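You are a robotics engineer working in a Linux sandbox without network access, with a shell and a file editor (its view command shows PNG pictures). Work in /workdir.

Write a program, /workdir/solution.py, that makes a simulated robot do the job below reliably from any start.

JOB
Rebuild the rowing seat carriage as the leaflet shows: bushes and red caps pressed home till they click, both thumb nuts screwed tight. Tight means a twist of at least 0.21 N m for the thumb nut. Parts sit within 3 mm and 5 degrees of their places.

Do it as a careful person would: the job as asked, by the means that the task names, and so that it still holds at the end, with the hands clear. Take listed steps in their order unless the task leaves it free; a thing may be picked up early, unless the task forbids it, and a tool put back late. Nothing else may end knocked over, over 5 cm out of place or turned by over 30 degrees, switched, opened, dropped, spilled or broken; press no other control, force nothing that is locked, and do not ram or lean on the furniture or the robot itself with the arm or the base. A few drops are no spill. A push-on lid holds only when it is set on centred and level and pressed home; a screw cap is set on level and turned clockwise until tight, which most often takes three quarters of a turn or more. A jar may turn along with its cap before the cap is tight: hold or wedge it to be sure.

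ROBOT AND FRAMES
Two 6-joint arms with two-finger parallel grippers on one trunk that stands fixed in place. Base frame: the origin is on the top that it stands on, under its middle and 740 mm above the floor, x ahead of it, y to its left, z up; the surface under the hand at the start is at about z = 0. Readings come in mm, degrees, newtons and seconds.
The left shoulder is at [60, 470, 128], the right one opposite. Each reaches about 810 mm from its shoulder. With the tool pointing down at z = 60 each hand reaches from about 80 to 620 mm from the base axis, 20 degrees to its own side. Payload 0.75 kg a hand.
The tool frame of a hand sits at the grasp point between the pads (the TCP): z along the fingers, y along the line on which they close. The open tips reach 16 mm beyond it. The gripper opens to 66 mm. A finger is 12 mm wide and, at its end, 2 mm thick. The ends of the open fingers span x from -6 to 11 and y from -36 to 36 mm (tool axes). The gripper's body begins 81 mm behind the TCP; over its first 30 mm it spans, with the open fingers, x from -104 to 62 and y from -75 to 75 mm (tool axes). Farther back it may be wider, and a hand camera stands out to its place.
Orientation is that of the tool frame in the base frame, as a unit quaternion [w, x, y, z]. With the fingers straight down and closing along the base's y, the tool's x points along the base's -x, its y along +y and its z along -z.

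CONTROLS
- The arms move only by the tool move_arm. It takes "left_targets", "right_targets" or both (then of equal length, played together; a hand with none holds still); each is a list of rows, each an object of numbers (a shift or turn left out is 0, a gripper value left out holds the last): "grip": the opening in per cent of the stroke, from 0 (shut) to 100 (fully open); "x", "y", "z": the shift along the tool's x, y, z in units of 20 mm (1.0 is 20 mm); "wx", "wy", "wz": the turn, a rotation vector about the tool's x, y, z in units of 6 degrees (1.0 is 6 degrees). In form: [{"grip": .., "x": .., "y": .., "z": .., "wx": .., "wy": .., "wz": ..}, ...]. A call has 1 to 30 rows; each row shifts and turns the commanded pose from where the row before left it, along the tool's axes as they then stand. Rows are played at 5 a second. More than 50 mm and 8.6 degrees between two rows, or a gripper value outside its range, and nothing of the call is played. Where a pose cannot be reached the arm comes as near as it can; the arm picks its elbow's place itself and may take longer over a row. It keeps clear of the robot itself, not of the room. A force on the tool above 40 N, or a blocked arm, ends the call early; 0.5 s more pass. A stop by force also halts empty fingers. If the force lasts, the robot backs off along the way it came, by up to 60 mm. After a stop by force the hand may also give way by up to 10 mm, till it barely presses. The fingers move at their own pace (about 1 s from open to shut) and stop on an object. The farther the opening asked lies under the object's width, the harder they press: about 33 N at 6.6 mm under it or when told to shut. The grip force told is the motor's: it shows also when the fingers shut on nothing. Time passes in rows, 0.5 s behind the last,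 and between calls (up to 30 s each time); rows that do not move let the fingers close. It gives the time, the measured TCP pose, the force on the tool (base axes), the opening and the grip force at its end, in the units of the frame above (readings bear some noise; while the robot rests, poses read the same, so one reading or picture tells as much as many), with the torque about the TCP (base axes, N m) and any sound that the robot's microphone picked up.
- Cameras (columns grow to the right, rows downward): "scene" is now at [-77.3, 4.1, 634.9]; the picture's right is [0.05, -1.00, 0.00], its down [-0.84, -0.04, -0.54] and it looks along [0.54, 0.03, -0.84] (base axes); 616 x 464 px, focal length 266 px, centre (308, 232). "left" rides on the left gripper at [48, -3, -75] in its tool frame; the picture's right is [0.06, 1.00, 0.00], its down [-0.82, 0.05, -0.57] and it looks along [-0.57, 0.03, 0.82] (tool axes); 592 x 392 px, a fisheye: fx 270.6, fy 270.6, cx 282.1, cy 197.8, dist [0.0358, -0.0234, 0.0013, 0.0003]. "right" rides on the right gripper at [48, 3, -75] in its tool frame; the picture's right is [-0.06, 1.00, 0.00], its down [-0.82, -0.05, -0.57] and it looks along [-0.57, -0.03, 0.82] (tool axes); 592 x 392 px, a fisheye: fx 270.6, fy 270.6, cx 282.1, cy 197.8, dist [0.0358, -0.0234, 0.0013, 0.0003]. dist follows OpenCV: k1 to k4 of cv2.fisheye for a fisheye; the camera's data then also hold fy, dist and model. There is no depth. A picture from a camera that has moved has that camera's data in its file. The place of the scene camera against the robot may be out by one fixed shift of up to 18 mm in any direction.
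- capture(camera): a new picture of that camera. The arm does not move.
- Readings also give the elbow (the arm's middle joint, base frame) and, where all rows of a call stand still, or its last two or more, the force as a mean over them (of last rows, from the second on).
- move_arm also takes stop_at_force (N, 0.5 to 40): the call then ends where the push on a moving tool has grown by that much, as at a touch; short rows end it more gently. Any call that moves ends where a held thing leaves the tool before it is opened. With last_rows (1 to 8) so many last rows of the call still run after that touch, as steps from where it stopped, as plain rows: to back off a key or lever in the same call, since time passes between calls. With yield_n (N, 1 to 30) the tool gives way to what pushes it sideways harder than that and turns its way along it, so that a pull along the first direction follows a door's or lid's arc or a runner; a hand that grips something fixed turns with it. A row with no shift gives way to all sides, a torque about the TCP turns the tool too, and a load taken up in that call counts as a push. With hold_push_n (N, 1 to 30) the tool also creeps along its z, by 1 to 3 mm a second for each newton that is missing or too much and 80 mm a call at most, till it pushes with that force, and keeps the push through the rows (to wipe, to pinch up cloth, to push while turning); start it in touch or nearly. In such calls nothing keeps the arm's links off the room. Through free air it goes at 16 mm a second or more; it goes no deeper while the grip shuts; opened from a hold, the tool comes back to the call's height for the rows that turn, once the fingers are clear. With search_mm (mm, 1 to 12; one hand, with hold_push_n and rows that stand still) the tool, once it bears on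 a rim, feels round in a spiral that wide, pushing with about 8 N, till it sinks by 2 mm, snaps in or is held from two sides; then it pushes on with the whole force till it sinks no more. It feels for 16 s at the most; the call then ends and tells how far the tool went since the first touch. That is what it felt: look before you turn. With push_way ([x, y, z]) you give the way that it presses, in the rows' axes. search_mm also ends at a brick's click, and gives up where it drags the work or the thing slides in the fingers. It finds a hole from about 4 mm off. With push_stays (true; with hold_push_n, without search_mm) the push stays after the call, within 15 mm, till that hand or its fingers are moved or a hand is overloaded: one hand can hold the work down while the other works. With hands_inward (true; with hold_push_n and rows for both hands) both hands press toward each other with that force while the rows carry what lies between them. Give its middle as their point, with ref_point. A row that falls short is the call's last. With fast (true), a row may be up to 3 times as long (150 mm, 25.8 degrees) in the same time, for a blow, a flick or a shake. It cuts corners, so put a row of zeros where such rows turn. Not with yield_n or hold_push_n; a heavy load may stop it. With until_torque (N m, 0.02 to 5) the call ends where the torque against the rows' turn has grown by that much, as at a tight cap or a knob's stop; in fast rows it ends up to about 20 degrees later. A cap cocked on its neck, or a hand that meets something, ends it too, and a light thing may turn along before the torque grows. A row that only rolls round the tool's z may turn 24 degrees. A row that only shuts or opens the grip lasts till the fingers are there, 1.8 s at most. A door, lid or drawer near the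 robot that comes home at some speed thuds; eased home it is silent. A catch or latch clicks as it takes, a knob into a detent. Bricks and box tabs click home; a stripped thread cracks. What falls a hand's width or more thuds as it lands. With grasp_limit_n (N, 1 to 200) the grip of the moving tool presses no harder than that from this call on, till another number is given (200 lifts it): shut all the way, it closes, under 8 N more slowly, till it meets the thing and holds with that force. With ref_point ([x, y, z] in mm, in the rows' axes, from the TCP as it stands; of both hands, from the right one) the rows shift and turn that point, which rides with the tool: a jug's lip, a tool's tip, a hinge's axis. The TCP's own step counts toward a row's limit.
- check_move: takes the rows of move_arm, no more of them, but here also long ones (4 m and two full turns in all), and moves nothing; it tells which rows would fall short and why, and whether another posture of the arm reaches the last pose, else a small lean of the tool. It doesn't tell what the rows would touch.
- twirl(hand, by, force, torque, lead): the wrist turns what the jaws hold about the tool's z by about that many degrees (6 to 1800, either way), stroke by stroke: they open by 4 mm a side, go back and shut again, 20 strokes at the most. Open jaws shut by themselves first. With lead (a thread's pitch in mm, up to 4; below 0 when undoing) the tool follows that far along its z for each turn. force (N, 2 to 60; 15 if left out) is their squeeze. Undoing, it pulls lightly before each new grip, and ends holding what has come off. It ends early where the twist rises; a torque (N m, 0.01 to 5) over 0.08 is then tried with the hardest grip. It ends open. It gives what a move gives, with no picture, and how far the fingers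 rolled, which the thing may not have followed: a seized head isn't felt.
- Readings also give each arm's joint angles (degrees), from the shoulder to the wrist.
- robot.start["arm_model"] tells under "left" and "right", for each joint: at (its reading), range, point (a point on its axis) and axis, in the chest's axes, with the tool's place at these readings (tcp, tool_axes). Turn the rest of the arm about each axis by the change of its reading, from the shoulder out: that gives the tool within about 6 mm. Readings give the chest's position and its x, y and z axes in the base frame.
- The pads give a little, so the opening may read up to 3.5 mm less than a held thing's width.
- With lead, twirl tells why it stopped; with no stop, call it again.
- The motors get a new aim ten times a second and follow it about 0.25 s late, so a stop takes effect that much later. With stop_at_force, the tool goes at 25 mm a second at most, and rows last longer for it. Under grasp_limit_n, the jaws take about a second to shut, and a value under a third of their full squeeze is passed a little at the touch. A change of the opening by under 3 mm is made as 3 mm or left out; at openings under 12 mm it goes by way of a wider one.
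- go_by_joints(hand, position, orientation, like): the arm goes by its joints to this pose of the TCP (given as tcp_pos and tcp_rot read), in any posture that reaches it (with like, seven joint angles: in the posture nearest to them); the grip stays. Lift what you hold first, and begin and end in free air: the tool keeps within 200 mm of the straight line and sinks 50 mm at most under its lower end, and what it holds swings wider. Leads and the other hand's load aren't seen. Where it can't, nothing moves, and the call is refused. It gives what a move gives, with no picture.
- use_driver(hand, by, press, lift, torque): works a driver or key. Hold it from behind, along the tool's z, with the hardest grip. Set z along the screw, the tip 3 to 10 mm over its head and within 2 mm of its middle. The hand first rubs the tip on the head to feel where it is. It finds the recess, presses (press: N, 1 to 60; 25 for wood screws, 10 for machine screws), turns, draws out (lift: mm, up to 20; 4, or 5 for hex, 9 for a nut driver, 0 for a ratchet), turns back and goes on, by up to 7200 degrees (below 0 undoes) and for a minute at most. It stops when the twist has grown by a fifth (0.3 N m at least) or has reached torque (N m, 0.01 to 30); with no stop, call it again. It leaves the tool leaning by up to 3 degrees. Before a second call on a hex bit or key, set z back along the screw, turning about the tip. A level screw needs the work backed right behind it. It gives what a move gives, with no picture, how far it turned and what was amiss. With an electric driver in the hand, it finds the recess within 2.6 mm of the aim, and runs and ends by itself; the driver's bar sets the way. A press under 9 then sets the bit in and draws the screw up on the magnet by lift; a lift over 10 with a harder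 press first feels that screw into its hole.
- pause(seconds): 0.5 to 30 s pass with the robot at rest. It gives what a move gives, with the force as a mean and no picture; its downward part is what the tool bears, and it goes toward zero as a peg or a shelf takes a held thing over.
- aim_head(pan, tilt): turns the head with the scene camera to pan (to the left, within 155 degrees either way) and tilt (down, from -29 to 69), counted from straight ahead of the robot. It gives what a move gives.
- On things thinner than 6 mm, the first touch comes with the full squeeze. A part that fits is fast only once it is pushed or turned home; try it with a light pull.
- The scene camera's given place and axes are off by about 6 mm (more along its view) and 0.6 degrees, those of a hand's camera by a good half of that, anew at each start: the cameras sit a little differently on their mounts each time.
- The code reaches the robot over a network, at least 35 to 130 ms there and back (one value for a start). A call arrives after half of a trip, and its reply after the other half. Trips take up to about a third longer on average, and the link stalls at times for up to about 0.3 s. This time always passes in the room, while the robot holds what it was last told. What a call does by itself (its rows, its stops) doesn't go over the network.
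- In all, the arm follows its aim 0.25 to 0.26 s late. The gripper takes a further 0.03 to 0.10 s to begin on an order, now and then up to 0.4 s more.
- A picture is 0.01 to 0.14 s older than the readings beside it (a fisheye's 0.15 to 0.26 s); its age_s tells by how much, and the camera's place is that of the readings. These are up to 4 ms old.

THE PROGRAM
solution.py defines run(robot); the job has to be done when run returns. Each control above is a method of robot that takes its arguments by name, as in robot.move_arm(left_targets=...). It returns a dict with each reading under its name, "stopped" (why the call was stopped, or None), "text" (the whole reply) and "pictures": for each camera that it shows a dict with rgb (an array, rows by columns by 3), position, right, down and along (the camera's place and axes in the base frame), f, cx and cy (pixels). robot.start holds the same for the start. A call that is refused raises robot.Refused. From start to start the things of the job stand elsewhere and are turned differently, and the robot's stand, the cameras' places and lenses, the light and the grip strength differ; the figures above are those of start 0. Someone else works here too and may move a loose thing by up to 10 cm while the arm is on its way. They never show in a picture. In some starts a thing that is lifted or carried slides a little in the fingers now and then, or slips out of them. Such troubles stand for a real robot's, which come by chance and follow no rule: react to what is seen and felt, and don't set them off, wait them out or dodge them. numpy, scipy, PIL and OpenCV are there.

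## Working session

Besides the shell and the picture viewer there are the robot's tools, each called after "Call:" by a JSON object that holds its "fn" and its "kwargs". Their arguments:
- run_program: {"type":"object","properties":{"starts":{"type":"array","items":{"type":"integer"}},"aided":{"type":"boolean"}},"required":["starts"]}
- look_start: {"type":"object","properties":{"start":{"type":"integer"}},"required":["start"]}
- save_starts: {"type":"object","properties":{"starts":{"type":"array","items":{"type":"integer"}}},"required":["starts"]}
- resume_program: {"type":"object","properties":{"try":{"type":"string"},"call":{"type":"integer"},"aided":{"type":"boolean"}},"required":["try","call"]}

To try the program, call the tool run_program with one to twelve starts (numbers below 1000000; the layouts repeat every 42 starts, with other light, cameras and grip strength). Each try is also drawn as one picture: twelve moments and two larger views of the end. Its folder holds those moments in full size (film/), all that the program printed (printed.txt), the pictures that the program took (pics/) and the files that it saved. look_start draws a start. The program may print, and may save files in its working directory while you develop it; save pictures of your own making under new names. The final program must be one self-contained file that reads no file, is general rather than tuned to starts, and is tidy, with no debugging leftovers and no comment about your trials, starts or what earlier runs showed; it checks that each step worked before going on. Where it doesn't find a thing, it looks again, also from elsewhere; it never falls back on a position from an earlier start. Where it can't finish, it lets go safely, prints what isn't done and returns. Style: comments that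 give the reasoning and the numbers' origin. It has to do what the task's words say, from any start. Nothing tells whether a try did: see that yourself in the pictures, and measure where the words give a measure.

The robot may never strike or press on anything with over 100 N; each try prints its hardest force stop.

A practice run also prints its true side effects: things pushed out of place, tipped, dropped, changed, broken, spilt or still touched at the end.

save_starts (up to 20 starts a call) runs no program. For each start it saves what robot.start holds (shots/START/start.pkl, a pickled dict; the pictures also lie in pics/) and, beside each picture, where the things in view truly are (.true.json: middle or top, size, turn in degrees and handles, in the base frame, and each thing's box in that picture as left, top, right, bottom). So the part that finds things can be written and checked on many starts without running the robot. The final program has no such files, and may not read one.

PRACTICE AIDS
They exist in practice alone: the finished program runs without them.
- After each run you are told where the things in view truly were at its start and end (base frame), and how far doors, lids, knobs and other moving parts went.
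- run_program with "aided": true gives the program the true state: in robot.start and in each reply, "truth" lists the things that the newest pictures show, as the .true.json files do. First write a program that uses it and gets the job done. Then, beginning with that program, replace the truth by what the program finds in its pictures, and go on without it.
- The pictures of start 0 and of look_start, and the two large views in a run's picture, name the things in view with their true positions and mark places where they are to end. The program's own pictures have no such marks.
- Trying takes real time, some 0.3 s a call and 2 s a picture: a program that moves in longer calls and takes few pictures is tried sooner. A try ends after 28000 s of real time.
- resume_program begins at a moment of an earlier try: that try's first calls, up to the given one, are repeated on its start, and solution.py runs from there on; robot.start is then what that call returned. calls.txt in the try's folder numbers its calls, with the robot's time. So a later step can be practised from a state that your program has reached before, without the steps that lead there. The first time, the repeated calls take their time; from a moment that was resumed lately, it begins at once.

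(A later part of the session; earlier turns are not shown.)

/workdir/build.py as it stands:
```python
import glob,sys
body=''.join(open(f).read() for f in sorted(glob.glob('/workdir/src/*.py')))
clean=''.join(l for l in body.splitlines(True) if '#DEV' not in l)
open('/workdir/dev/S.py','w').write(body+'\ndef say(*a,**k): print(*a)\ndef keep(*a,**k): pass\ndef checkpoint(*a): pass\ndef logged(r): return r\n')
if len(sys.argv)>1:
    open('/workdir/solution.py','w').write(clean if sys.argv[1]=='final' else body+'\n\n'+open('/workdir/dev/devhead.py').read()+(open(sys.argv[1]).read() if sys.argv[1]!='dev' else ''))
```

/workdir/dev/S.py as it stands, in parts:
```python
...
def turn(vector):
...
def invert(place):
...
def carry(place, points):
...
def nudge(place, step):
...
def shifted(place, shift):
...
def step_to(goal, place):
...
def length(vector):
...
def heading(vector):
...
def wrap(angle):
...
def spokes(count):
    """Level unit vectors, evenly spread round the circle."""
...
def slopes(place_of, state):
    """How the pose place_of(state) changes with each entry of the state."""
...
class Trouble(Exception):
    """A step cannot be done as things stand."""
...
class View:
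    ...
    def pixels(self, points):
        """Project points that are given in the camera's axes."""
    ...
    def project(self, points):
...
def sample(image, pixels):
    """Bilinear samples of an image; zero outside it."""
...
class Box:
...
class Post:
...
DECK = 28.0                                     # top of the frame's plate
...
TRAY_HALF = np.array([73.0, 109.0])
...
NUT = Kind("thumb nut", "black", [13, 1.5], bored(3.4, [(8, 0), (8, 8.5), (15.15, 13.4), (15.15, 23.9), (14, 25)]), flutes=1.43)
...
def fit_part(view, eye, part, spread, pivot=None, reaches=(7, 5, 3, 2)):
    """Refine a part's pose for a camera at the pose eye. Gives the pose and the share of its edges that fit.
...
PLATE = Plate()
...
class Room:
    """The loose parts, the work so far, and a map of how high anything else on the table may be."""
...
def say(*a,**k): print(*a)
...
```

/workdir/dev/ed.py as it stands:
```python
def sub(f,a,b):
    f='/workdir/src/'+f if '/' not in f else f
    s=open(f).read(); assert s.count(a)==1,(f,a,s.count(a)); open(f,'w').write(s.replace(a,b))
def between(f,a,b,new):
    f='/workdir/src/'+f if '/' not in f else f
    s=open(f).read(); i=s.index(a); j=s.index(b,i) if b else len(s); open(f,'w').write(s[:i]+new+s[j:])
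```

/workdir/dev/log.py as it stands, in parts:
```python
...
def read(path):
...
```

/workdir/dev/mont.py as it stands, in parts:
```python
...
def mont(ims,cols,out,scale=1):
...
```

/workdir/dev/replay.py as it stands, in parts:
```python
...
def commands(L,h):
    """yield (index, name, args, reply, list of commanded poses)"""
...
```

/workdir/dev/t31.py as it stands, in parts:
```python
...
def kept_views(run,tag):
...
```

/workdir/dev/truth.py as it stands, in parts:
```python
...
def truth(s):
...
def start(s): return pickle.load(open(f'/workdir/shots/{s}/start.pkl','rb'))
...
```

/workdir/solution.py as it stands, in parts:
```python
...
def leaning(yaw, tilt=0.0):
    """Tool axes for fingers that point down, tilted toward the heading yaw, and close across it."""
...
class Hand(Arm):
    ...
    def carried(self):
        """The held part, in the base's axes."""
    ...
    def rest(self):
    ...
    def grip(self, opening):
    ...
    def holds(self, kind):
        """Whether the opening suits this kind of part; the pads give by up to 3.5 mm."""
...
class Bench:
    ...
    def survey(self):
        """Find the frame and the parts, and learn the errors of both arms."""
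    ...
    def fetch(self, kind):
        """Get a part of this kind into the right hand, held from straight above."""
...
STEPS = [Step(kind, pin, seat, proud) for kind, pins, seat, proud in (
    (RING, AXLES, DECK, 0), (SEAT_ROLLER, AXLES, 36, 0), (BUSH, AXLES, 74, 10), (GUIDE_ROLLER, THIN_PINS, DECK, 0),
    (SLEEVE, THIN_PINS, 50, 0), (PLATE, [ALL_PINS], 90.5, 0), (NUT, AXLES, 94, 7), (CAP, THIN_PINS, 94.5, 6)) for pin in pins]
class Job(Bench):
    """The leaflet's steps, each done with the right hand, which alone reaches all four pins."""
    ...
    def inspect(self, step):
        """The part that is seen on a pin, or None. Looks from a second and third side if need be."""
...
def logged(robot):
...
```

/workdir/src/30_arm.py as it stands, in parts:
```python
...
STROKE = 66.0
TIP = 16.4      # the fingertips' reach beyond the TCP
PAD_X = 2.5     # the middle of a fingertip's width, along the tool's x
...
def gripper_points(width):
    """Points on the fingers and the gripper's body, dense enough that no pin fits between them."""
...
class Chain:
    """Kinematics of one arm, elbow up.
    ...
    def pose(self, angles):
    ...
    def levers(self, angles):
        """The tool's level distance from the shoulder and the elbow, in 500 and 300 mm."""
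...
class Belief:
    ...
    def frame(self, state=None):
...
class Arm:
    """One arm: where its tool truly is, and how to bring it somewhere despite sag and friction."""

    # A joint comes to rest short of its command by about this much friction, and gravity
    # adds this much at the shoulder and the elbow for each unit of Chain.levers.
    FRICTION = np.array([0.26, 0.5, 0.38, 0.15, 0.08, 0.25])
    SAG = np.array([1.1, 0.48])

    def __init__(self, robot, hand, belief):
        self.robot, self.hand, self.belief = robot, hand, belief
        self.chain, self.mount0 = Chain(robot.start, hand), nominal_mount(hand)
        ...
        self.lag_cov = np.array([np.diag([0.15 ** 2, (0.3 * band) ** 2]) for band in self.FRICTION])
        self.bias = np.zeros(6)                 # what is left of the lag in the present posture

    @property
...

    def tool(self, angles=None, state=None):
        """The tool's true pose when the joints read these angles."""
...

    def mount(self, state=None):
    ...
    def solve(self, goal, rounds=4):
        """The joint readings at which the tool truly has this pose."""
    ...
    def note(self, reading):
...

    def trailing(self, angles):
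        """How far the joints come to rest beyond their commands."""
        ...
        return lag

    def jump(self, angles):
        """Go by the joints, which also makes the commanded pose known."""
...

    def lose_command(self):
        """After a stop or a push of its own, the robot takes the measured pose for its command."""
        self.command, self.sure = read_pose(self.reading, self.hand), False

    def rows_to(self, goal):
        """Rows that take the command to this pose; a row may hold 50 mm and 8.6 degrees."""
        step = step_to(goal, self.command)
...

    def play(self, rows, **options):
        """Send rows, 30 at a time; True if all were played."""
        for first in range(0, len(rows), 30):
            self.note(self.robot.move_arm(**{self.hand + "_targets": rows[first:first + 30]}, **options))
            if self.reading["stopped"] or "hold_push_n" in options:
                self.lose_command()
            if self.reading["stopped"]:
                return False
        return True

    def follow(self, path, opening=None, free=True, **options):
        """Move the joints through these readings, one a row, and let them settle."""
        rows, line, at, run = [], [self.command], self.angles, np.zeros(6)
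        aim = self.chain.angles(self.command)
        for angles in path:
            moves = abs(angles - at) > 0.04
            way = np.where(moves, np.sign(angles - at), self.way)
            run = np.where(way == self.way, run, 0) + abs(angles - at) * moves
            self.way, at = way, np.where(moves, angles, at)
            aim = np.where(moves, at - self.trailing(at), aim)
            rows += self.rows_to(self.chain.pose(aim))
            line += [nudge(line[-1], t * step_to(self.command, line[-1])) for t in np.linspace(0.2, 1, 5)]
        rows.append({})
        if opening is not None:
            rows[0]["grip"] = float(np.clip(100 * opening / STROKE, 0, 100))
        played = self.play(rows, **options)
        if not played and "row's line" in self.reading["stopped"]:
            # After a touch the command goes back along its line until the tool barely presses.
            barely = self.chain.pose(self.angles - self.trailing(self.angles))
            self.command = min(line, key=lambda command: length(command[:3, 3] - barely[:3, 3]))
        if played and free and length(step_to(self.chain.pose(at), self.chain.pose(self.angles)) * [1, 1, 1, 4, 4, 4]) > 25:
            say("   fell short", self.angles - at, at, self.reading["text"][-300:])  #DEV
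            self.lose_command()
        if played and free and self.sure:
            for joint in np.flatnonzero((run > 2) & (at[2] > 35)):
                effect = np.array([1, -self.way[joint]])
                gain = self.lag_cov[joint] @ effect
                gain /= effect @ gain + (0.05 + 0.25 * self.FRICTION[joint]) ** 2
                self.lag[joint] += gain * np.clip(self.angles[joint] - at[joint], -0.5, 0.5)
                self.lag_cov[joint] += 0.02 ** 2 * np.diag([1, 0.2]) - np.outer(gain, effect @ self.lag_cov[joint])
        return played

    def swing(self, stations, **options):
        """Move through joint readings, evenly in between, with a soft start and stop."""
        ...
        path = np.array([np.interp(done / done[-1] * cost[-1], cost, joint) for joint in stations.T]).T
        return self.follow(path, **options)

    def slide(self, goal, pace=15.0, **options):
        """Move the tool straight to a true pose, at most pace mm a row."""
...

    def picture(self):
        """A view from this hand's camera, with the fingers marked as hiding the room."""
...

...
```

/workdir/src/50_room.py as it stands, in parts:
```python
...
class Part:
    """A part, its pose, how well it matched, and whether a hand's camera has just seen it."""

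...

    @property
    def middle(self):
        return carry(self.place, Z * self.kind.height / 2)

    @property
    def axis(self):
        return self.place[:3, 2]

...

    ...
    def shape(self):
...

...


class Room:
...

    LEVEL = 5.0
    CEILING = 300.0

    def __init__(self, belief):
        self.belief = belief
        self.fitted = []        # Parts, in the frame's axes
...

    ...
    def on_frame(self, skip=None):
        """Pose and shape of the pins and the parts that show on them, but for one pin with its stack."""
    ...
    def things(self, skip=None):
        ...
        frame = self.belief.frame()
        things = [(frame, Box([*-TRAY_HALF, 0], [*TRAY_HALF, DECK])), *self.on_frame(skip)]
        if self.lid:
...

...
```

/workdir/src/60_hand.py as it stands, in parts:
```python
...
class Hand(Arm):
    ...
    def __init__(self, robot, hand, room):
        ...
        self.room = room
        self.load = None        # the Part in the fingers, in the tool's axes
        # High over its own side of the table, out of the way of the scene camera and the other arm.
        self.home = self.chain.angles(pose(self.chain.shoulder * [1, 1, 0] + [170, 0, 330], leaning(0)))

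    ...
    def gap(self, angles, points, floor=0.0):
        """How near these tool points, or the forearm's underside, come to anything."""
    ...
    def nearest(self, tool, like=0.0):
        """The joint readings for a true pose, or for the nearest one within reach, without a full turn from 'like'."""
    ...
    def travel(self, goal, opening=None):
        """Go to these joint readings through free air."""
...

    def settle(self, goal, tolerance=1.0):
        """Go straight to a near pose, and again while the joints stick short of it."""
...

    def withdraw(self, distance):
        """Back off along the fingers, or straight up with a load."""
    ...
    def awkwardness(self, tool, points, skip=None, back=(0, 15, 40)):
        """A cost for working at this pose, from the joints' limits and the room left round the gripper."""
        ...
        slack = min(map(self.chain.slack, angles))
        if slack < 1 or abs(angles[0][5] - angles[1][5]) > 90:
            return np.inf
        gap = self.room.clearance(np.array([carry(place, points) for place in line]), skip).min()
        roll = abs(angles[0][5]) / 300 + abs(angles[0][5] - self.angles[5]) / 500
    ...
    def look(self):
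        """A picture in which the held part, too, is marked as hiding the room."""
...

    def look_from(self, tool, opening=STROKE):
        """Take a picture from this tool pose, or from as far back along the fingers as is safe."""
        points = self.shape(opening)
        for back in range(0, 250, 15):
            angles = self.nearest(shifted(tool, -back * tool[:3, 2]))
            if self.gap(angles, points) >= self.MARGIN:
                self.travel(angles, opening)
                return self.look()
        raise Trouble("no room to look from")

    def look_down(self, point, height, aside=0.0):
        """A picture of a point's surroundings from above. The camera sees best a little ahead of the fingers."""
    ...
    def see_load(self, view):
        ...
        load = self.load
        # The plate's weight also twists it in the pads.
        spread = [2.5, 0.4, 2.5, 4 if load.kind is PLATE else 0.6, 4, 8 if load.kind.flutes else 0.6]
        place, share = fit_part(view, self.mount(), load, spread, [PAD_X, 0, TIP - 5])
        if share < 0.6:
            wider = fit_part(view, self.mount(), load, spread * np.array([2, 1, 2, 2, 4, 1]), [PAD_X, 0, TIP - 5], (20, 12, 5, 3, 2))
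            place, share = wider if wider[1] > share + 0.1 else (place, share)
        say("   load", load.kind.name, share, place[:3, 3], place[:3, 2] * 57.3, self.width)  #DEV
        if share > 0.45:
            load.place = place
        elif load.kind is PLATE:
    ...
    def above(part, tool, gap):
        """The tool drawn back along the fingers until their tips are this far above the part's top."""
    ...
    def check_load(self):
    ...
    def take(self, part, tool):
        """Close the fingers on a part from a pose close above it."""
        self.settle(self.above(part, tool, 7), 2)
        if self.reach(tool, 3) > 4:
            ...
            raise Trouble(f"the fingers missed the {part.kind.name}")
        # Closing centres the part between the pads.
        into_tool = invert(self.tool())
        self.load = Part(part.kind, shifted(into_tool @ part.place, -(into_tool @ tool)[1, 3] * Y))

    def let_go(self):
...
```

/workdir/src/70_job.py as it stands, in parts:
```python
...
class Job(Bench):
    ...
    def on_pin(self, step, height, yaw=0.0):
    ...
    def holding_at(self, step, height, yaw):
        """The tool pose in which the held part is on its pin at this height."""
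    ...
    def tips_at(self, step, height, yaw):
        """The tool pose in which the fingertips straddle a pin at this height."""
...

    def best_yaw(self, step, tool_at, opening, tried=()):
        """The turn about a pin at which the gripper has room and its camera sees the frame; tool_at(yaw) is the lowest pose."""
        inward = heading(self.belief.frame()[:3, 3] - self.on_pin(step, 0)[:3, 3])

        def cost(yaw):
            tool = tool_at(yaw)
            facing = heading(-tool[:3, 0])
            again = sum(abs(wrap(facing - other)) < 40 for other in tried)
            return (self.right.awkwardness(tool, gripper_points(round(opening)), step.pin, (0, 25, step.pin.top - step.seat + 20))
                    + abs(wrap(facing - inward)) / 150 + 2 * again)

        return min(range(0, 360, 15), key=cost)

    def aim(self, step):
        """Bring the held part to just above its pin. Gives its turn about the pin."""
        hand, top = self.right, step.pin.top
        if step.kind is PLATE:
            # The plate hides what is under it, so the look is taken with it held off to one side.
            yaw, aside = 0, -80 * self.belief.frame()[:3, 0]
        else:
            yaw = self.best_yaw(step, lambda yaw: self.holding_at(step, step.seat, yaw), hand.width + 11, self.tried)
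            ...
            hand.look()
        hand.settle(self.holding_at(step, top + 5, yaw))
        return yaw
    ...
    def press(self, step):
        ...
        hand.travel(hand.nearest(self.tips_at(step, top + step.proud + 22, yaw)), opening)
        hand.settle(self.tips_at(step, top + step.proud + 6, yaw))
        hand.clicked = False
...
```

```bash
cd /workdir && ls runs/016_start6/film | head -20; python3 - <<'E'
import pickle
d=pickle.load(open('/workdir/shots/0/start.pkl','rb'))
for k,v in d['arm_model']['right'].items(): print(k,v)
E
grep -n "^\[6[12][0-9] " runs/016_start6/notes.txt | cut -c1-260 | head -30
```

```text
00_0s.png
01_49s.png
02_101s.png
03_176s.png
04_279s.png
05_445s.png
06_711s.png
07_840s.png
08_981s.png
09_1148s.png
10_1307s.png
11_1554s.png
at [51.75, 15.36, 0.0, 68.69, 0.12, 97.37, 51.24]
range [[-175.0, 175.0], [-104.0, 70.0], [0.0, 0.0], [2.0, 178.0], [-175.0, 175.0], [-105.0, 126.0], [-175.0, 175.0]]
point [[60.0, -470.0, -48.0], [60.0, -470.0, 0.0], [60.0, -470.0, 0.0], [144.7, -362.5, 273.6], [267.9, -206.3, 294.3], [329.5, -128.2, 304.7], [327.7, -130.1, 200.0]]
axis [[0.0, 0.0, 1.0], [-0.7853, 0.6191, 0.0], [0.0, 0.0, 0.0], [-0.7853, 0.6191, 0.0], [0.6157, 0.7811, 0.1038], [-0.7855, 0.6189, 0.002], [-0.0169, -0.0181, -0.9997]]
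slides [False, False, False, False, False, False, False]
tcp [326.2, -131.8, 105.0]
tool_axes [[-0.9998, -0.0083, 0.0162], [-0.0085, 0.9998, -0.018], [-0.0161, -0.0181, -0.9997]]
483:[610 p163 t1121]    load thumb nut 0.51 [ 3.6 -1.2 26.6] [-10.    1.4 -56.4] 30.40
484:[610 p163 t1121] hand over 0.12 (array([180., -80.,   0.]), 90)
485:[612 p164 t1124]    load thumb nut 0.55 [ 3.2 -1.6 27.7] [-10.    1.3 -56.4] 30.40
486:[613 p164 t1127]    reach [ 0.1 -1.3 -8.7 -0.3  0.1 -0.3] [-0.3, 1.0, 3.3] row 8 (right hand): the force on the tool changed
487:[615 p164 t1129] candidate thumb nut 0.11 right [179.9 -78.6  12.5] [0. 0. 1.] 2.00 87.96 0
488:[618 p165 t1132]    sees thumb nut [170.5 -47.2  12.6] 58 0.58; thumb nut [-12.8  64.   12.6] 58 0.38; thumb nut [ 189.  -621.5   12.6] 58 0.39; thumb nut [ 671.  -545.8   12.5] 0 0.56; thumb nut [ 474.5 -548.8   12.6] 58 0.51; thumb nut [ 638.2 -552.    1
489:[618 p165 t1132] candidate thumb nut -1.27 right [170.5 -47.2  12.6] [-0.8 -0.2  0.5] 0.58 -165.00 -40
490:[620 p166 t1137]    other end 0.73 0.13
491:[620 p166 t1137]    near 0.73 [  0.9   0.6   4.2  -9.7 -10.    1. ]
492:[621 p166 t1139]    settle [ 0.1  0.8  0.4 -0.  -0.1  0.4]
493:[622 p166 t1141]    reach [ 13.    3.2 -15.2  -0.   -0.4   0.6] [-1.2, 1.0, 1.2] 
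494:[622 p166 t1141] TROUBLE the fingers met something above the thumb nut
495:[628 p166 t1148]    fell short [104.4  46.6  -7.6 -38.7 -29.  -60.8] [  0.  -20.5  87.9   0.  112.6   0. ]  2: the arm would meet the robot's body; short by 5.0 mm and 2.0 degrees)
501:[629 p167 t1148] loose push cap [ 243. -225.] 0 0.99; thumb nut [168. -50.] 180 0.91; thumb nut [ 170. -108.] 58 0.83; thumb nut [133. -27.] 58 0.60; thumb nut [ 152. -474.] 58 0.57; thumb nut [ 149. -431.] 58 0.55; thumb nut [ 476. -549.] 58 0.52; thumb n
502:[629 p167 t1148] candidate thumb nut 14.95 right [132.8 -27.2  12.6] [0.8 0.  0.5] 0.60 180.00 36
```

View /workdir/runs/016_start6/film.png

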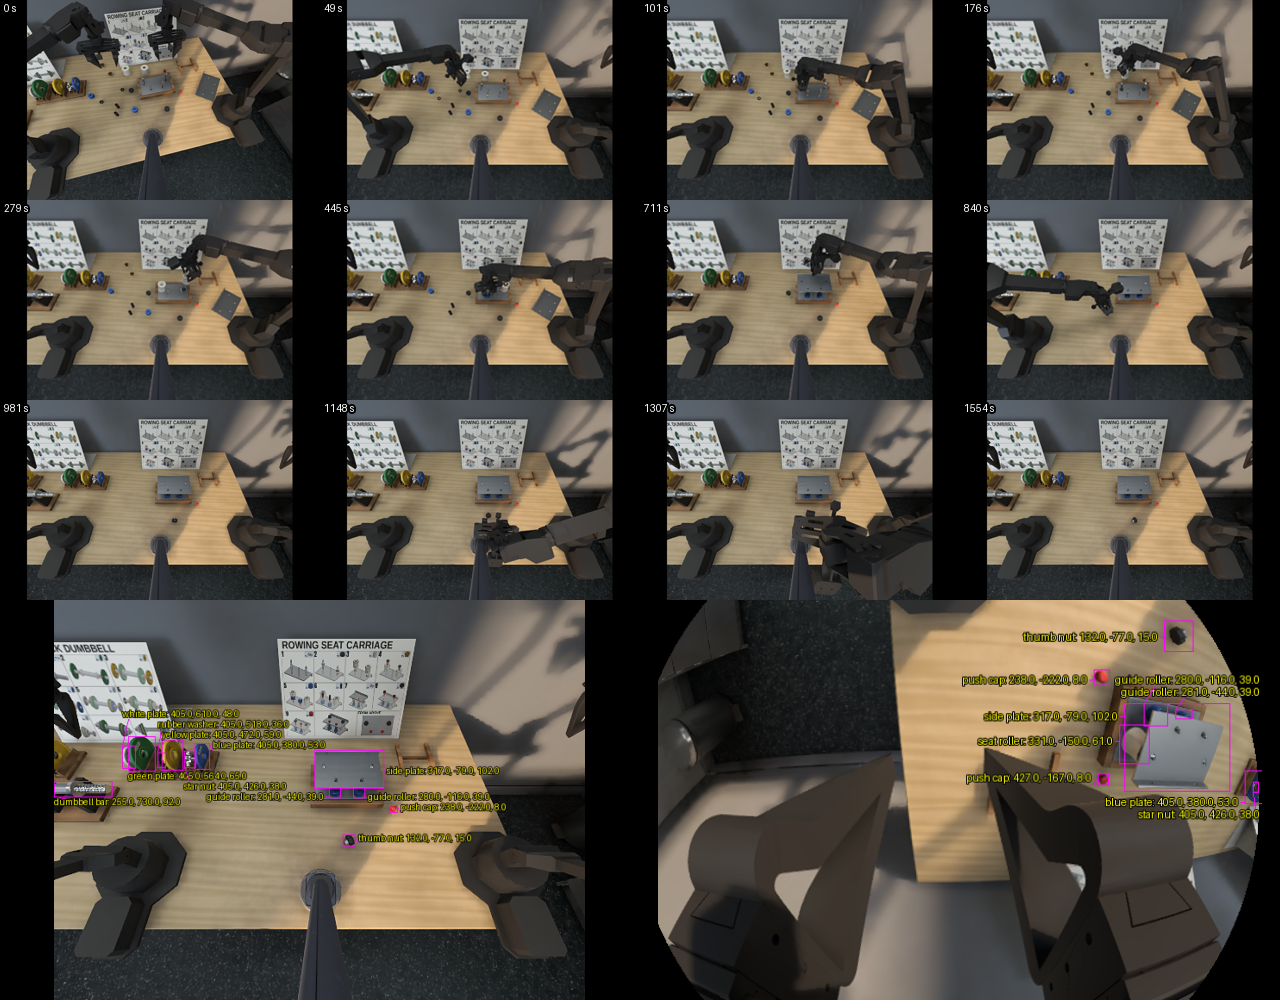

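```bash
cd /workdir/dev && cat > e1.py <<'E'
from ed import *
f='30_arm.py'
sub(f,'''    # A joint comes to rest short of its command by about this much friction, and gravity
    # adds this much at the shoulder and the elbow for each unit of Chain.levers.
    FRICTION = np.array([0.26, 0.5, 0.38, 0.15, 0.08, 0.25])
    SAG = np.array([1.1, 0.48])
''','''    # A joint comes to rest short of its command by about this much friction, and gravity
    # adds this much at the shoulder and the elbow for each unit of Chain.levers.
    FRICTION = np.array([0.3, 0.72, 0.45, 0.16, 0.09, 0.25])
    SAG = np.array([1.3, 0.48])
    LEAST = np.array([0.04, 0.12, 0.04, 0.03, 0.03, 0.1])   # smaller moves of a joint are left out
    LEAN = 1.3          # how far the tool may lean so that a large joint need not move
''')
sub(f,'''        self.bias = np.zeros(6)                 # what is left of the lag in the present posture
''','''        self.bias = np.zeros((2, 6))            # what is left of the lag in the present posture, for either way
        self.barred = []                        # tool poses at which the robot would not go on
        self.load = None                        # the Part in the fingers, in the tool's axes
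''')
sub(f,'''    def tool(self, angles=None, state=None):''','''    @property
    def focus(self):
        """The point of the tool that has to be exact: the held part's underside, or else the fingertips."""
        return TIP * Z if self.load is None else self.load.place[:3, 3]

    def tool(self, angles=None, state=None):''')
between(f,'    def trailing(self, angles):','    def jump(','''    def dragging(self, angles):
        """The way and strength of each joint's friction. The shoulder's grows with its load."""
        return self.way * [1, self.chain.levers(angles)[0], 1, 1, 1, 1]

    def trailing(self, angles):
        """How far the joints come to rest beyond their commands."""
        lag = np.where(self.way > 0, *self.bias) + self.lag[:, 0] - self.dragging(angles) * self.lag[:, 1]
        lag[1:3] += self.SAG * self.chain.levers(angles)
        return lag

''')
between(f,'    def lose_command(self):','    def rows_to(','''    def lose_command(self):
        """After a stop or a push of its own, the robot commands about what holds the arm where it is."""
        self.way, self.bias = np.zeros(6), np.zeros((2, 6))
        self.command, self.sure = self.chain.pose(self.angles - self.trailing(self.angles)), False

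''')
between(f,'    def play(self, rows, **options):','    def swing(','''    def play(self, rows, **options):
        """Send rows, 30 at a time; True if all were played."""
        for first in range(0, len(rows), 30):
            self.note(self.robot.move_arm(**{self.hand + "_targets": rows[first:first + 30]}, **options))
            if "out of reach" in self.reading["text"]:
                self.lose_command()
                self.barred.append(self.tool())
                raise Trouble("the arm is in its own way")
            if self.reading["stopped"] or "hold_push_n" in options:
                self.lose_command()
            if self.reading["stopped"]:
                return False
        return True

    def follow(self, path, opening=None, **options):
        """Move the joints through these readings, one a row, and let them settle. True if nothing stopped them."""
        rows, line, at = [], [self.command], self.angles
        aim = self.chain.angles(self.command)
        for angles in path:
            moves = abs(angles - at) > self.LEAST
            self.way, at = np.where(moves, np.sign(angles - at), self.way), np.where(moves, angles, at)
            aim = np.where(moves, at - self.trailing(at), aim)
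            rows += self.rows_to(self.chain.pose(aim))
            line += [nudge(line[-1], t * step_to(self.command, line[-1])) for t in np.linspace(0.2, 1, 5)]
        rows.append({})
        if opening is not None:
            rows[0]["grip"] = float(np.clip(100 * opening / STROKE, 0, 100))
        way = self.way
        played = self.play(rows, **options)
        if not played and "row's line" in self.reading["stopped"]:
            # After a touch the command goes back along its line until the tool barely presses.
            self.way = way
            barely = self.chain.pose(self.angles - self.trailing(self.angles))
            self.command = min(line, key=lambda command: length(command[:3, 3] - barely[:3, 3]))
        return played

    def learn_lag(self, before, wanted):
        """Kalman update of each joint's lag from where it came to rest after a clear move through free air."""
        for joint in np.flatnonzero(((wanted - before) * self.way > 1) & (wanted[2] > 35)):
            effect = np.array([1, -self.dragging(wanted)[joint]])
            gain = self.lag_cov[joint] @ effect
            gain /= effect @ gain + (0.1 + 0.25 * self.FRICTION[joint]) ** 2
            self.lag[joint] += gain * np.clip(self.angles[joint] - wanted[joint], -0.5, 0.5)
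            self.lag_cov[joint] += 0.02 ** 2 * np.diag([1, 0.2]) - np.outer(gain, effect @ self.lag_cov[joint])

''')
sub(f,'''        return self.follow(path, **options)

    def slide(''','''        played = self.follow(path, **options)
        if played and self.sure:
            self.learn_lag(path[-4], path[-1])
        return played

    def spared(self, angles, last, leans):
        """Readings that put the focus where these do, but leave azimuth and elbow as they last were.

        The large joints stick and then slip by some millimetres; the wrist does not. It makes up for them
        as long as that leans the tool by no more than the given degrees.
        """
        moves = slopes(lambda angles: self.chain.pose(angles) @ pose(self.focus), angles)
        kept, large, others = [0, 1, 2, 5], [0, 2], [1, 3, 4, 5]
        changes = np.eye(6)[:, large]
        changes[others] = -np.linalg.lstsq(moves[np.ix_(kept, others)], moves[np.ix_(kept, large)])[0]
        most = leans / np.maximum(length((moves[3:] @ changes).T), abs(changes).max(0) / 3)
        return angles + changes @ np.clip((last - angles)[large], -most, most)

    def slide(''')
between(f,'    def slide(','    def picture(','''    def slide(self, goal, pace=15.0, leans=(LEAN, LEAN), **options):
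        """Move the tool straight to a true pose, at most pace mm a row. True if nothing stopped it."""
        here, path = self.tool(), [self.angles]
        step = step_to(goal, here)
        count = int(max(length(step[:3]) / pace, length(step[3:]) / 5)) + 2
        done = np.cumsum(np.r_[np.ones(count - 1), 0.4])
        for t in done / done[-1]:
            path.append(self.spared(self.solve(nudge(here, step * t)), path[-1], np.array(leans)))
        played = self.follow(path[1:], **options)
        if played:
            moved = (abs(path[-1] - path[0]) > self.LEAST) * [1, 1, 1, 0, 0, 0]
            self.bias += moved * np.array([self.way > 0, self.way < 0]) * np.clip(0.7 * (self.angles - path[-1]), -1, 1)
        return played

    def roll(self, by, pace=24.0, **options):
        """Turn the last joint alone, by at most pace degrees a row. True if nothing stopped it."""
        count = int(abs(by) / pace) + 1
        self.command, self.way[5] = self.command @ pose(axes=turn(Z * by)), np.sign(by)
        return self.play([{"wz": by / count / 6}] * count, **options)

''')
f='60_hand.py'
sub(f,'''        self.load = None        # the Part in the fingers, in the tool's axes
''','')
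between(f,'    def settle(','    def withdraw(','''    def settle(self, goal, tolerance=0.6):
        """Go straight to a near pose, then set right by the wrist what the large joints have missed."""
        if not self.sure:
            self.jump(self.angles)
        aim, leans = goal, (1.0, 0.0)
        for _ in range(6):
            if not self.slide(aim, 8, leans):
                raise Trouble(self.reading["stopped"])
            miss = carry(goal, self.focus) - carry(self.tool(), self.focus)
            say("   settle", miss, step_to(goal, self.tool())[3:])  #DEV
            high_enough = abs(miss[2]) < 3.5
            if high_enough and length(miss[:2]) < tolerance:
                return
            aim, leans = shifted(goal, -miss[2] * high_enough * Z), (self.LEAN, self.LEAN)
            tolerance += 0.2
        if length(miss) > 8:
            raise Trouble("the arm does not get where it should")

    def raised(self, tool, height):
        """The pose from which the shoulder alone brings the tool down to this one."""
        angles = self.solve(tool)
        angles[1] -= np.degrees(height / (500 * self.chain.levers(angles)[0]))
        return self.tool(angles)

    def reach(self, goal, enough, force=TOUCH):
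        """Go straight toward a pose until something is touched. Gives the way left to go along the tool.

        The joints' friction can feign a touch or hold the arm short, so it goes on for as long
        as it gets any farther and more than 'enough' is left.
        """
        left = np.inf
        for _ in range(6):
            self.slide(goal, pace=5, stop_at_force=force)
            miss = carry(goal, self.focus) - carry(self.tool(), self.focus)
            left, before = miss @ goal[:3, 2], left
            say("   reach", miss, step_to(goal, self.tool())[3:], self.reading[self.hand + "_force"], (self.reading["stopped"] or "")[:5], *[l for l in self.reading["text"].splitlines() if "heard" in l])  #DEV
            self.check_load()
            if self.clicked or left < enough or left > before - 1:
                break
        return left

''')
sub(f,'''        if slack < 1 or abs(angles[0][5] - angles[1][5]) > 90:
            return np.inf
''','''        barred = any(length(step_to(tool, other) * [0.4, 0.4, 0.2, 1, 1, 1]) < 28 for other in self.barred)
        if slack < 1 or barred or abs(angles[0][5] - angles[1][5]) > 90:
            return np.inf
''')
between(f,'    def look_from(','    def look_down(','''    def look_from(self, tool, opening=STROKE):
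        """Take a picture from this tool pose or, to be safe, from farther back along the fingers or higher up."""
        points = self.shape(opening)
        for shift in [*np.outer(range(0, 250, 15), -tool[:3, 2]), *np.outer(range(15, 400, 15), Z)]:
            angles = self.nearest(shifted(tool, shift))
            if self.gap(angles, points) >= self.MARGIN:
                self.travel(angles, opening)
                break
        return self.look()

''')
between(f,'''        # The plate's weight also twists''','''        say("   load"''','''        # The plate's weight also twists it in the pads.
        spread = np.array([1.5, 0.4, 1.5, 3 if load.kind is PLATE else 0.5, 1.3, 6 if load.kind.flutes else 0.5])
        place, share = fit_part(view, self.mount(), load, spread, [PAD_X, 0, TIP - 5])
        # A larger slide is believed only if it fits clearly better.
        for scale, reaches in (([2, 1, 2, 1.5, 4, 1], (7, 5, 3, 2)), ([3.5, 1, 3.5, 3, 12, 1], (20, 12, 5, 3, 2))):
            if share < 0.78:
                wider = fit_part(view, self.mount(), load, spread * scale, [PAD_X, 0, TIP - 5], reaches)
                place, share = wider if wider[1] > share + 0.12 else (place, share)
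''')
sub(f,'''        # Closing centres the part between the pads.
        into_tool = invert(self.tool())
        self.load = Part(part.kind, shifted(into_tool @ part.place, -(into_tool @ tool)[1, 3] * Y))
''','''        # Closing centres the part between the pads and squares it to them.
        miss = step_to(invert(self.tool()) @ tool, pose()) * [1, 0, 1, 0, 1, 0]
        self.load = Part(part.kind, nudge(pose(), miss) @ invert(tool) @ part.place)
''')
sub(f,"self.settle(self.above(part, tool, 7), 2)","self.settle(self.above(part, tool, 7), 1.5)")
f='50_room.py'
sub(f,'''        things = [(frame, Box([*-TRAY_HALF, 0], [*TRAY_HALF, DECK])), *self.on_frame(skip)]''','''        things = [self.MAST, (frame, Box([*-TRAY_HALF, 0], [*TRAY_HALF, DECK])), *self.on_frame(skip)]''')
sub(f,'''    CEILING = 300.0
''','''    CEILING = 300.0
    # The scene camera's mast leans back over the table, which a map of heights cannot hold.
    MAST = pose([20, 0, 0], turn(Y * -10)), Post(24, 620)
''')
f='70_job.py'
between(f,'    def best_yaw(','    def aim(','''    def best_yaw(self, step, tool_at, opening, tried=()):
        """The turn about a pin at which the gripper has room and its camera sees the frame.

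        tool_at(yaw) is the lowest pose; tried lists the headings from which it has not worked.
        """
        hand, points = self.right, gripper_points(round(opening))
        inward = heading(self.belief.frame()[:3, 3] - self.on_pin(step, 0)[:3, 3])

        def cost(yaw):
            tool = tool_at(yaw)
            facing = heading(-tool[:3, 0])
            again = sum(abs(wrap(facing - other)) < 40 for other in tried)
            # A nut needs enough roll ahead of it to take its thread before it is first let go.
            wound = max(hand.chain.angles(tool)[5] + 30, 0) / 50 if step.kind is NUT and hand.load else 0
            return (hand.awkwardness(tool, points, step.pin, (0, 25, step.pin.top - step.seat + 20))
                    + abs(wrap(facing - inward)) / 150 + 2 * again + wound)

        return min(range(0, 360, 15), key=cost)

''')
sub(f,"hand.settle(self.holding_at(step, top + 5, yaw))","hand.settle(hand.raised(self.holding_at(step, top, yaw), 7))")
sub(f,"hand.settle(self.tips_at(step, top + step.proud + 6, yaw))","hand.settle(hand.raised(self.tips_at(step, top + step.proud, yaw), 7))")
E
python3 e1.py && cd .. && python3 build.py && cd dev && cat t38.py t31.py | head -60; python3 - <<'E'
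import sys; sys.path.insert(0,'/workdir/dev')
from truth import *
d=[]
for s in range(42):
    for t in truth(s):
        if t['name'] in('spacer ring','seat roller','bronze bush','guide roller','spacer sleeve','thumb nut','push cap'): d.append((round(np.hypot(t['centre'][0]-20,t['centre'][1])),s,t['name'],t['centre']))
print(sorted(d)[:8])
E
```

```text
import re,sys,numpy as np,glob
np.set_printoptions(precision=1,suppress=True,linewidth=200)
st={}
for f in sorted(glob.glob(f'/workdir/runs/{sys.argv[1]}_start*/notes.txt')):
    prev=None
    for l in open(f):
        if ' grip ' in l: prev=None
        m=re.search(r'\[(\d+) .*load (\D+) ([\d.]+) \[(.*?)\] \[(.*?)\] ([\d.]+)',l)
        if m:
            v=np.array((m[4]+' '+m[5]).split(),float)
            if prev is not None:
                d=v-prev; st.setdefault(m[2],[[],[]])[0].append(d)
                if (abs(d[:3]).max()>1.2 or abs(d[3:]).max()>3) and (m[2]!='thumb nut' or len(sys.argv)>2): print(f[14:25],m[1],m[2],m[3],d,v)
            else: st.setdefault(m[2],[[],[]])[1].append(np.r_[v,float(m[3])*10])
            prev=v
for k,(d,v) in st.items(): print(k,len(d),'change',1.5*np.median(np.abs(d),0),'first',np.median(v,0),1.5*np.median(abs(v-np.median(v,0)),0))
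from replay import *
from mont import mont
import time
def kept_views(run,tag):
    L=read(f'/workdir/runs/{run}/log.pkl'); out=[]
    for k in read(f'/workdir/runs/{run}/kept.pkl'):
        if k['tag']!=tag: continue
        (c,p),=L[k['n']][2]['pictures'].items(); v=View(p); v.pose=k['pose']; v.usable=np.unpackbits(k['usable'])[:v.usable.size].reshape(v.usable.shape).astype(np.float32); v.n=k['n']; out.append((v,k))
    return out
if __name__=='__main__':
  ims=[]
  for s in(0,3,7):
    for v,k in kept_views(f'015_start{s}','plate'):
        t=time.time(); fits=[]
        for yaw in(0,180):
            place=k['place']@pose(axes=turn(Z*yaw)); po=lambda st:invert(v.pose)@nudge(place,st)
            mean,cov=np.zeros(6),np.diag(np.square([8,8,8,6,6,4.]))
            st=search_edges(v,PLATE.edges(po(mean)),po,mean,cov,likeness(v,'grey'),(12,8,5,3,2))
            f=fit_edges(v,PLATE.edges,po,mean,cov,(5,3,2,1.5),state=st); fits.append((f.share,nudge(place,f.state),f))
        b=max(fits,key=lambda x:x[0]); P=b[1]
        print(s,v.n,[round(x[0],2) for x in fits],b[2].count,carry(P,[0,0,11]),P[:3,2]*57.3,round(heading(P[:3,0]),1),step_to(P,k['place'])[:3],round(time.time()-t,2))
        c=invert(v.pose)@P; px=v.pixels(carry(c,PLATE.edges(c).points)); ims.append(crop(v,np.clip(px,0,[592,392]),450,.8,px))
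  mont(ims,4,'/workdir/tmp/a.png')
[(70, 23, 'thumb nut', [82.0, -33.0, 13.0]), (84, 9, 'guide roller', [104.0, 8.0, 11.0]), (90, 36, 'thumb nut', [64.0, -79.0, 13.0]), (91, 16, 'bronze bush', [82.0, 67.0, 8.0]), (92, 16, 'thumb nut', [46.0, -88.0, 13.0]), (93, 34, 'thumb nut', [105.0, -37.0, 13.0]), (94, 2, 'spacer ring', [48.0, 90.0, 4.0]), (94, 14, 'push cap', [108.0, -32.0, 8.0])]
```

```bash
cd /workdir/dev && cat > t48.py <<'E'
from replay import *
from t31 import kept_views
from mont import mont
ims=[]
pl,sh=Room.MAST
for run in('016_start9','016_start3','016_start6','016_start0'):
    vs=kept_views(run,'frame')+kept_views(run,'part'); best=[]
    for v,k in vs:
        P=carry(pl,[[0,0,z] for z in range(0,400,10)]); c=carry(invert(v.pose),P); px=v.pixels(c)
        ok=(c[:,2]>0)&(sample(v.usable,px)>.9); best.append((ok.sum(),v.n,v))
    best.sort(key=lambda b:-b[0])
    for _,n,v in best[:1]+best[6:7]:
        im=v.rgb[...,::-1].astype(np.uint8).copy(); im=(255*(im/255)**.7).astype(np.uint8)
        for z in range(0,400,25):
            for u in v.project(carry(pl,sh.radius*spokes(12)+z*Z)): cv2.circle(im,tuple(u.astype(int).tolist()),1,(0,255,0),-1)
        ims.append(im[::-1,::-1].copy()); print(run,n,_,v.pose[:3,3])
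mont(ims[:6],3,'/workdir/tmp/a.png')
E
python3 t48.py
```

```text
016_start9 270 12 [110.72 -38.56 211.77]
016_start9 124 4 [ 336.06 -200.7   210.31]
016_start3 754 16 [397.81 -10.58 224.58]
016_start3 863 7 [ 102.66 -113.81  143.87]
016_start6 777 33 [ 32.52 -72.58 404.65]
016_start6 81 11 [ 326.77 -196.05  217.17]
016_start0 560 16 [ 361.62 -183.71  241.18]
016_start0 584 15 [ 463.63 -296.23  123.95]
```

View /workdir/tmp/a.png

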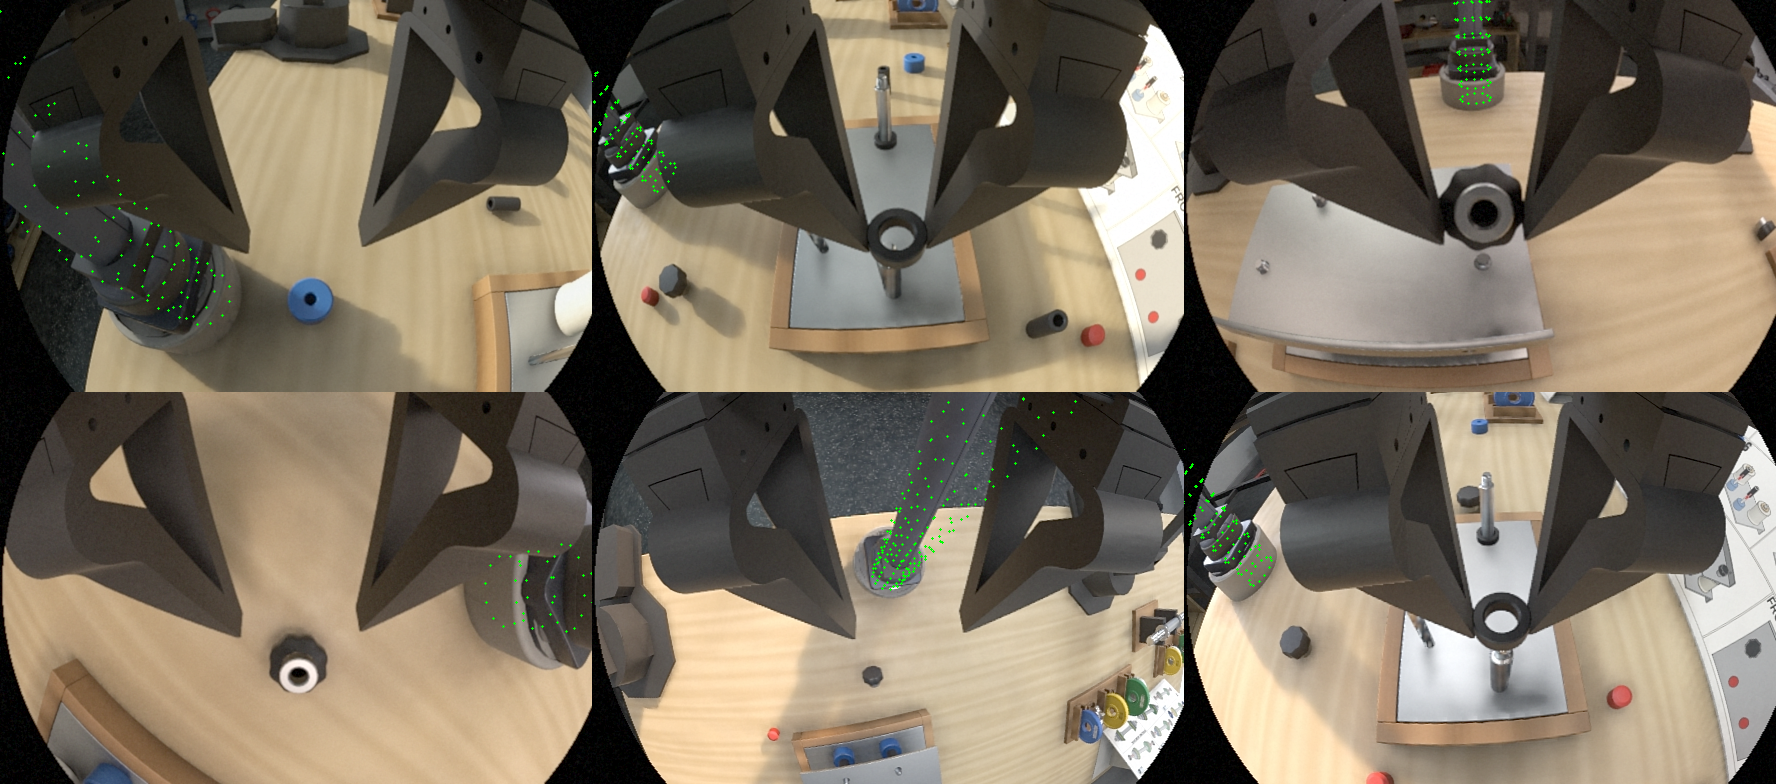

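```bash
cd /workdir/dev && cat > e2.py <<'E'
from ed import *
f='50_room.py'
sub(f,'''    MAST = pose([20, 0, 0], turn(Y * -10)), Post(24, 620)
''','''    MAST = [(pose(), Post(43, 45)), (pose(), Post(30, 95)), (pose([8, 0, 0], turn(Y * -8)), Post(19, 620))]
''')
sub(f,"[self.MAST, ","[*self.MAST, ")
s=open('t48.py').read()
s=s.replace("pl,sh=Room.MAST","pl,sh=Room.MAST[2]").replace("""        for z in range(0,400,25):
            for u in v.project(carry(pl,sh.radius*spokes(12)+z*Z)): cv2.circle(im,tuple(u.astype(int).tolist()),1,(0,255,0),-1)""","""        for p2,s2 in Room.MAST:
          for z in np.linspace(0,s2.height,2 if s2.height<100 else 20):
            for u in v.project(carry(p2,s2.radius*spokes(20)+z*Z)): cv2.circle(im,tuple(u.astype(int).tolist()),1,(0,255,0),-1)""").replace("ims[:6],3","[ims[0],ims[2],ims[4]],3")
open('t48.py','w').write(s)
E
python3 e2.py; cd ..; python3 build.py; cd dev; python3 t48.py >/dev/null
```

```text
(no output)
```

View /workdir/tmp/a.png

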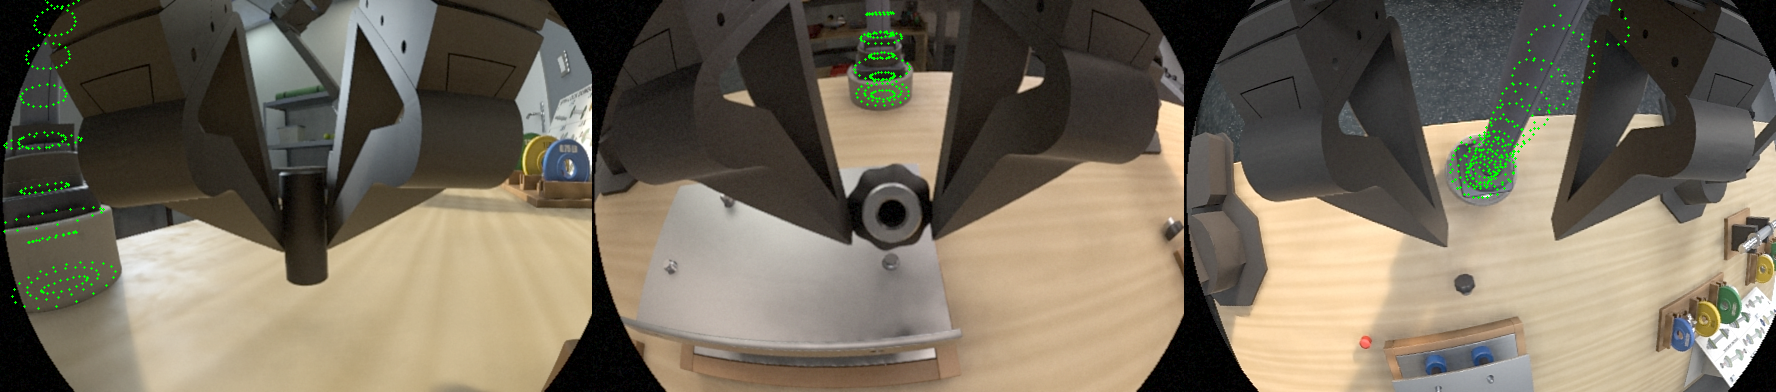

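```bash
cd /workdir && grep -n "MAST" src/50_room.py && grep -n "def screw" -A16 src/70_job.py | head -30; grep -n "def spared" src/30_arm.py
```

```text
39:    MAST = [(pose(), Post(43, 45)), (pose(), Post(30, 95)), (pose([8, 0, 0], turn(Y * -8)), Post(19, 620))]
68:        things = [*self.MAST, (frame, Box([*-TRAY_HALF, 0], [*TRAY_HALF, DECK])), *self.on_frame(skip)]
319:    def screw(self, step):
320-        """Screw down the nut that is between the fingers. True once it resists with the twist that is asked for."""
321-        hand = self.right
322-        for _ in range(5):
323-            # The thread is M8, with a pitch of 1.25 mm, and takes some five turns.
324-            hand.note(self.robot.twirl(hand=hand.hand, by=720, force=15, torque=self.TWIST, lead=1.25))
325-            hand.lose_command()
326-            say("   twirl", *[l for l in hand.reading["text"].splitlines() if not l.startswith(("left", "right", "chest", "head ", "time"))], hand.width, invert(self.belief.frame())[:3] @ hand.tool()[:, 3])  #DEV
327-            if hand.reading["stopped"]:
328-                return "torque" in hand.reading["stopped"]
329-            # The soft arm sinks a little with each stroke, and must not come to rub on the plate.
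330-            facing = heading(-hand.tool()[:3, 0])
331-            hand.settle(pose(self.on_pin(step, step.seat + 16 + TIP)[:3, 3], leaning(facing)), 1.5)
332-        return False
333-
334-    def put_on(self, step, yaw):
335-        """Bring the held part down on its pin and let it go. Gives it as it was left, and whether it is fast."""
339:    def spared(self, angles, last, leans):
```

```bash
cd /workdir/dev && cat > x4.py <<'E'
def tell(h,tag):
    r=h.reading; say(tag,r['stopped'],[l for l in r['text'].splitlines() if not l.startswith(('left','right','chest','head','time','stopped'))],'tq',100*np.array(r['right_torque']),'F',r['right_force'],h.width,'roll',h.angles[5],'at',carry(invert(h.belief.frame())@h.tool(),h.focus))
def wiggle(job,h,tag):
    out=[]; here=h.tool(); p0=carry(here,h.focus); q0=h.angles.copy(); c0=h.command.copy()
    for j,d in((4,.8),(4,-.8),(3,.8),(3,-.8)):
        qc=h.chain.angles(c0); qc[j]+=d
        h.play(h.rows_to(h.chain.pose(qc))+[{}]); out.append((h.angles-q0)[j])
    h.play(h.rows_to(c0)+[{}]); say('wiggle',tag,np.array(out)*10)
def run(robot):
    robot=logged(robot); job=Job(robot); h=job.right
    rng=np.random.default_rng(int(abs(robot.start['left_tcp_pos'][0])*10))
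    try:
        job.survey()
        for k,step in enumerate(s for s in STEPS if s.kind is NUT):
            job.mounted,job.fast,job.tried=None,False,[]
            job.fetch(NUT); yaw=job.aim(step)
            off=turn(Z*rng.uniform(0,360))@X*(0 if k==0 else rng.uniform(1.5,3.5)); say('OFFSET',off,length(off))
            at=lambda z,y: shifted(job.holding_at(step,z,y),off)
            if k: h.settle(h.raised(at(step.pin.top,yaw),7))
            h.reach(at(step.seat+1,yaw),2,force=5); tell(h,'touch')
            z=h.carried.place[2,3]-3; by=min(200,160-h.angles[5]); path=[h.angles]
            for t in np.linspace(0,by,int(by/8)+2): path.append(h.spared(h.solve(at(z,yaw-t)),path[-1],np.array([1.3,2.])))
            h.follow(path[1:],until_torque=.3); tell(h,'first'); turned=by
            wiggle(job,h,'after')
            h.load=None; job.room.fitted.append(Part(NUT,pose([step.pin.x,step.pin.y,step.seat])))
            for stroke in range(8):
                h.grip(40); h.roll(-45*((h.angles[5]+165)//45))
                h.settle(pose(job.on_pin(step,step.seat+14+TIP)[:3,3],leaning(heading(-h.tool()[:3,0]))),1)
                h.grip(0); tell(h,'grip')
                if not h.holds(NUT): break
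                before=h.angles[5]
                if turned<1250:
                    ok=h.roll(165-before,24,until_torque=.3)
                elif k==0:
                    ok=h.roll(165-before,11,until_torque=.3)
                else:
                    ok=True
                    while ok and h.angles[5]<150:
                        h.roll(8 if turned+h.angles[5]-before>1600 else 24); tell(h,f'  step {turned+h.angles[5]-before:.0f}')
                        ok=abs(h.reading['right_torque'][2])<.33
                turned+=h.angles[5]-before; tell(h,f'stroke {turned:.0f}')
                if not ok: break
            if h.holds(NUT):
                for _ in range(6):
                    if abs(h.reading['right_torque'][2])>.4: break
                    h.roll(2); tell(h,'  more')
            h.grip(42); h.withdraw(40); job.inspect(step)
        h.rest()
    except Exception:
        say(traceback.format_exc()); print('failed')
E
cd .. && python3 build.py dev/x4.py && python3 -c "import ast;ast.parse(open('solution.py').read())"
```

```text
(no output)
```

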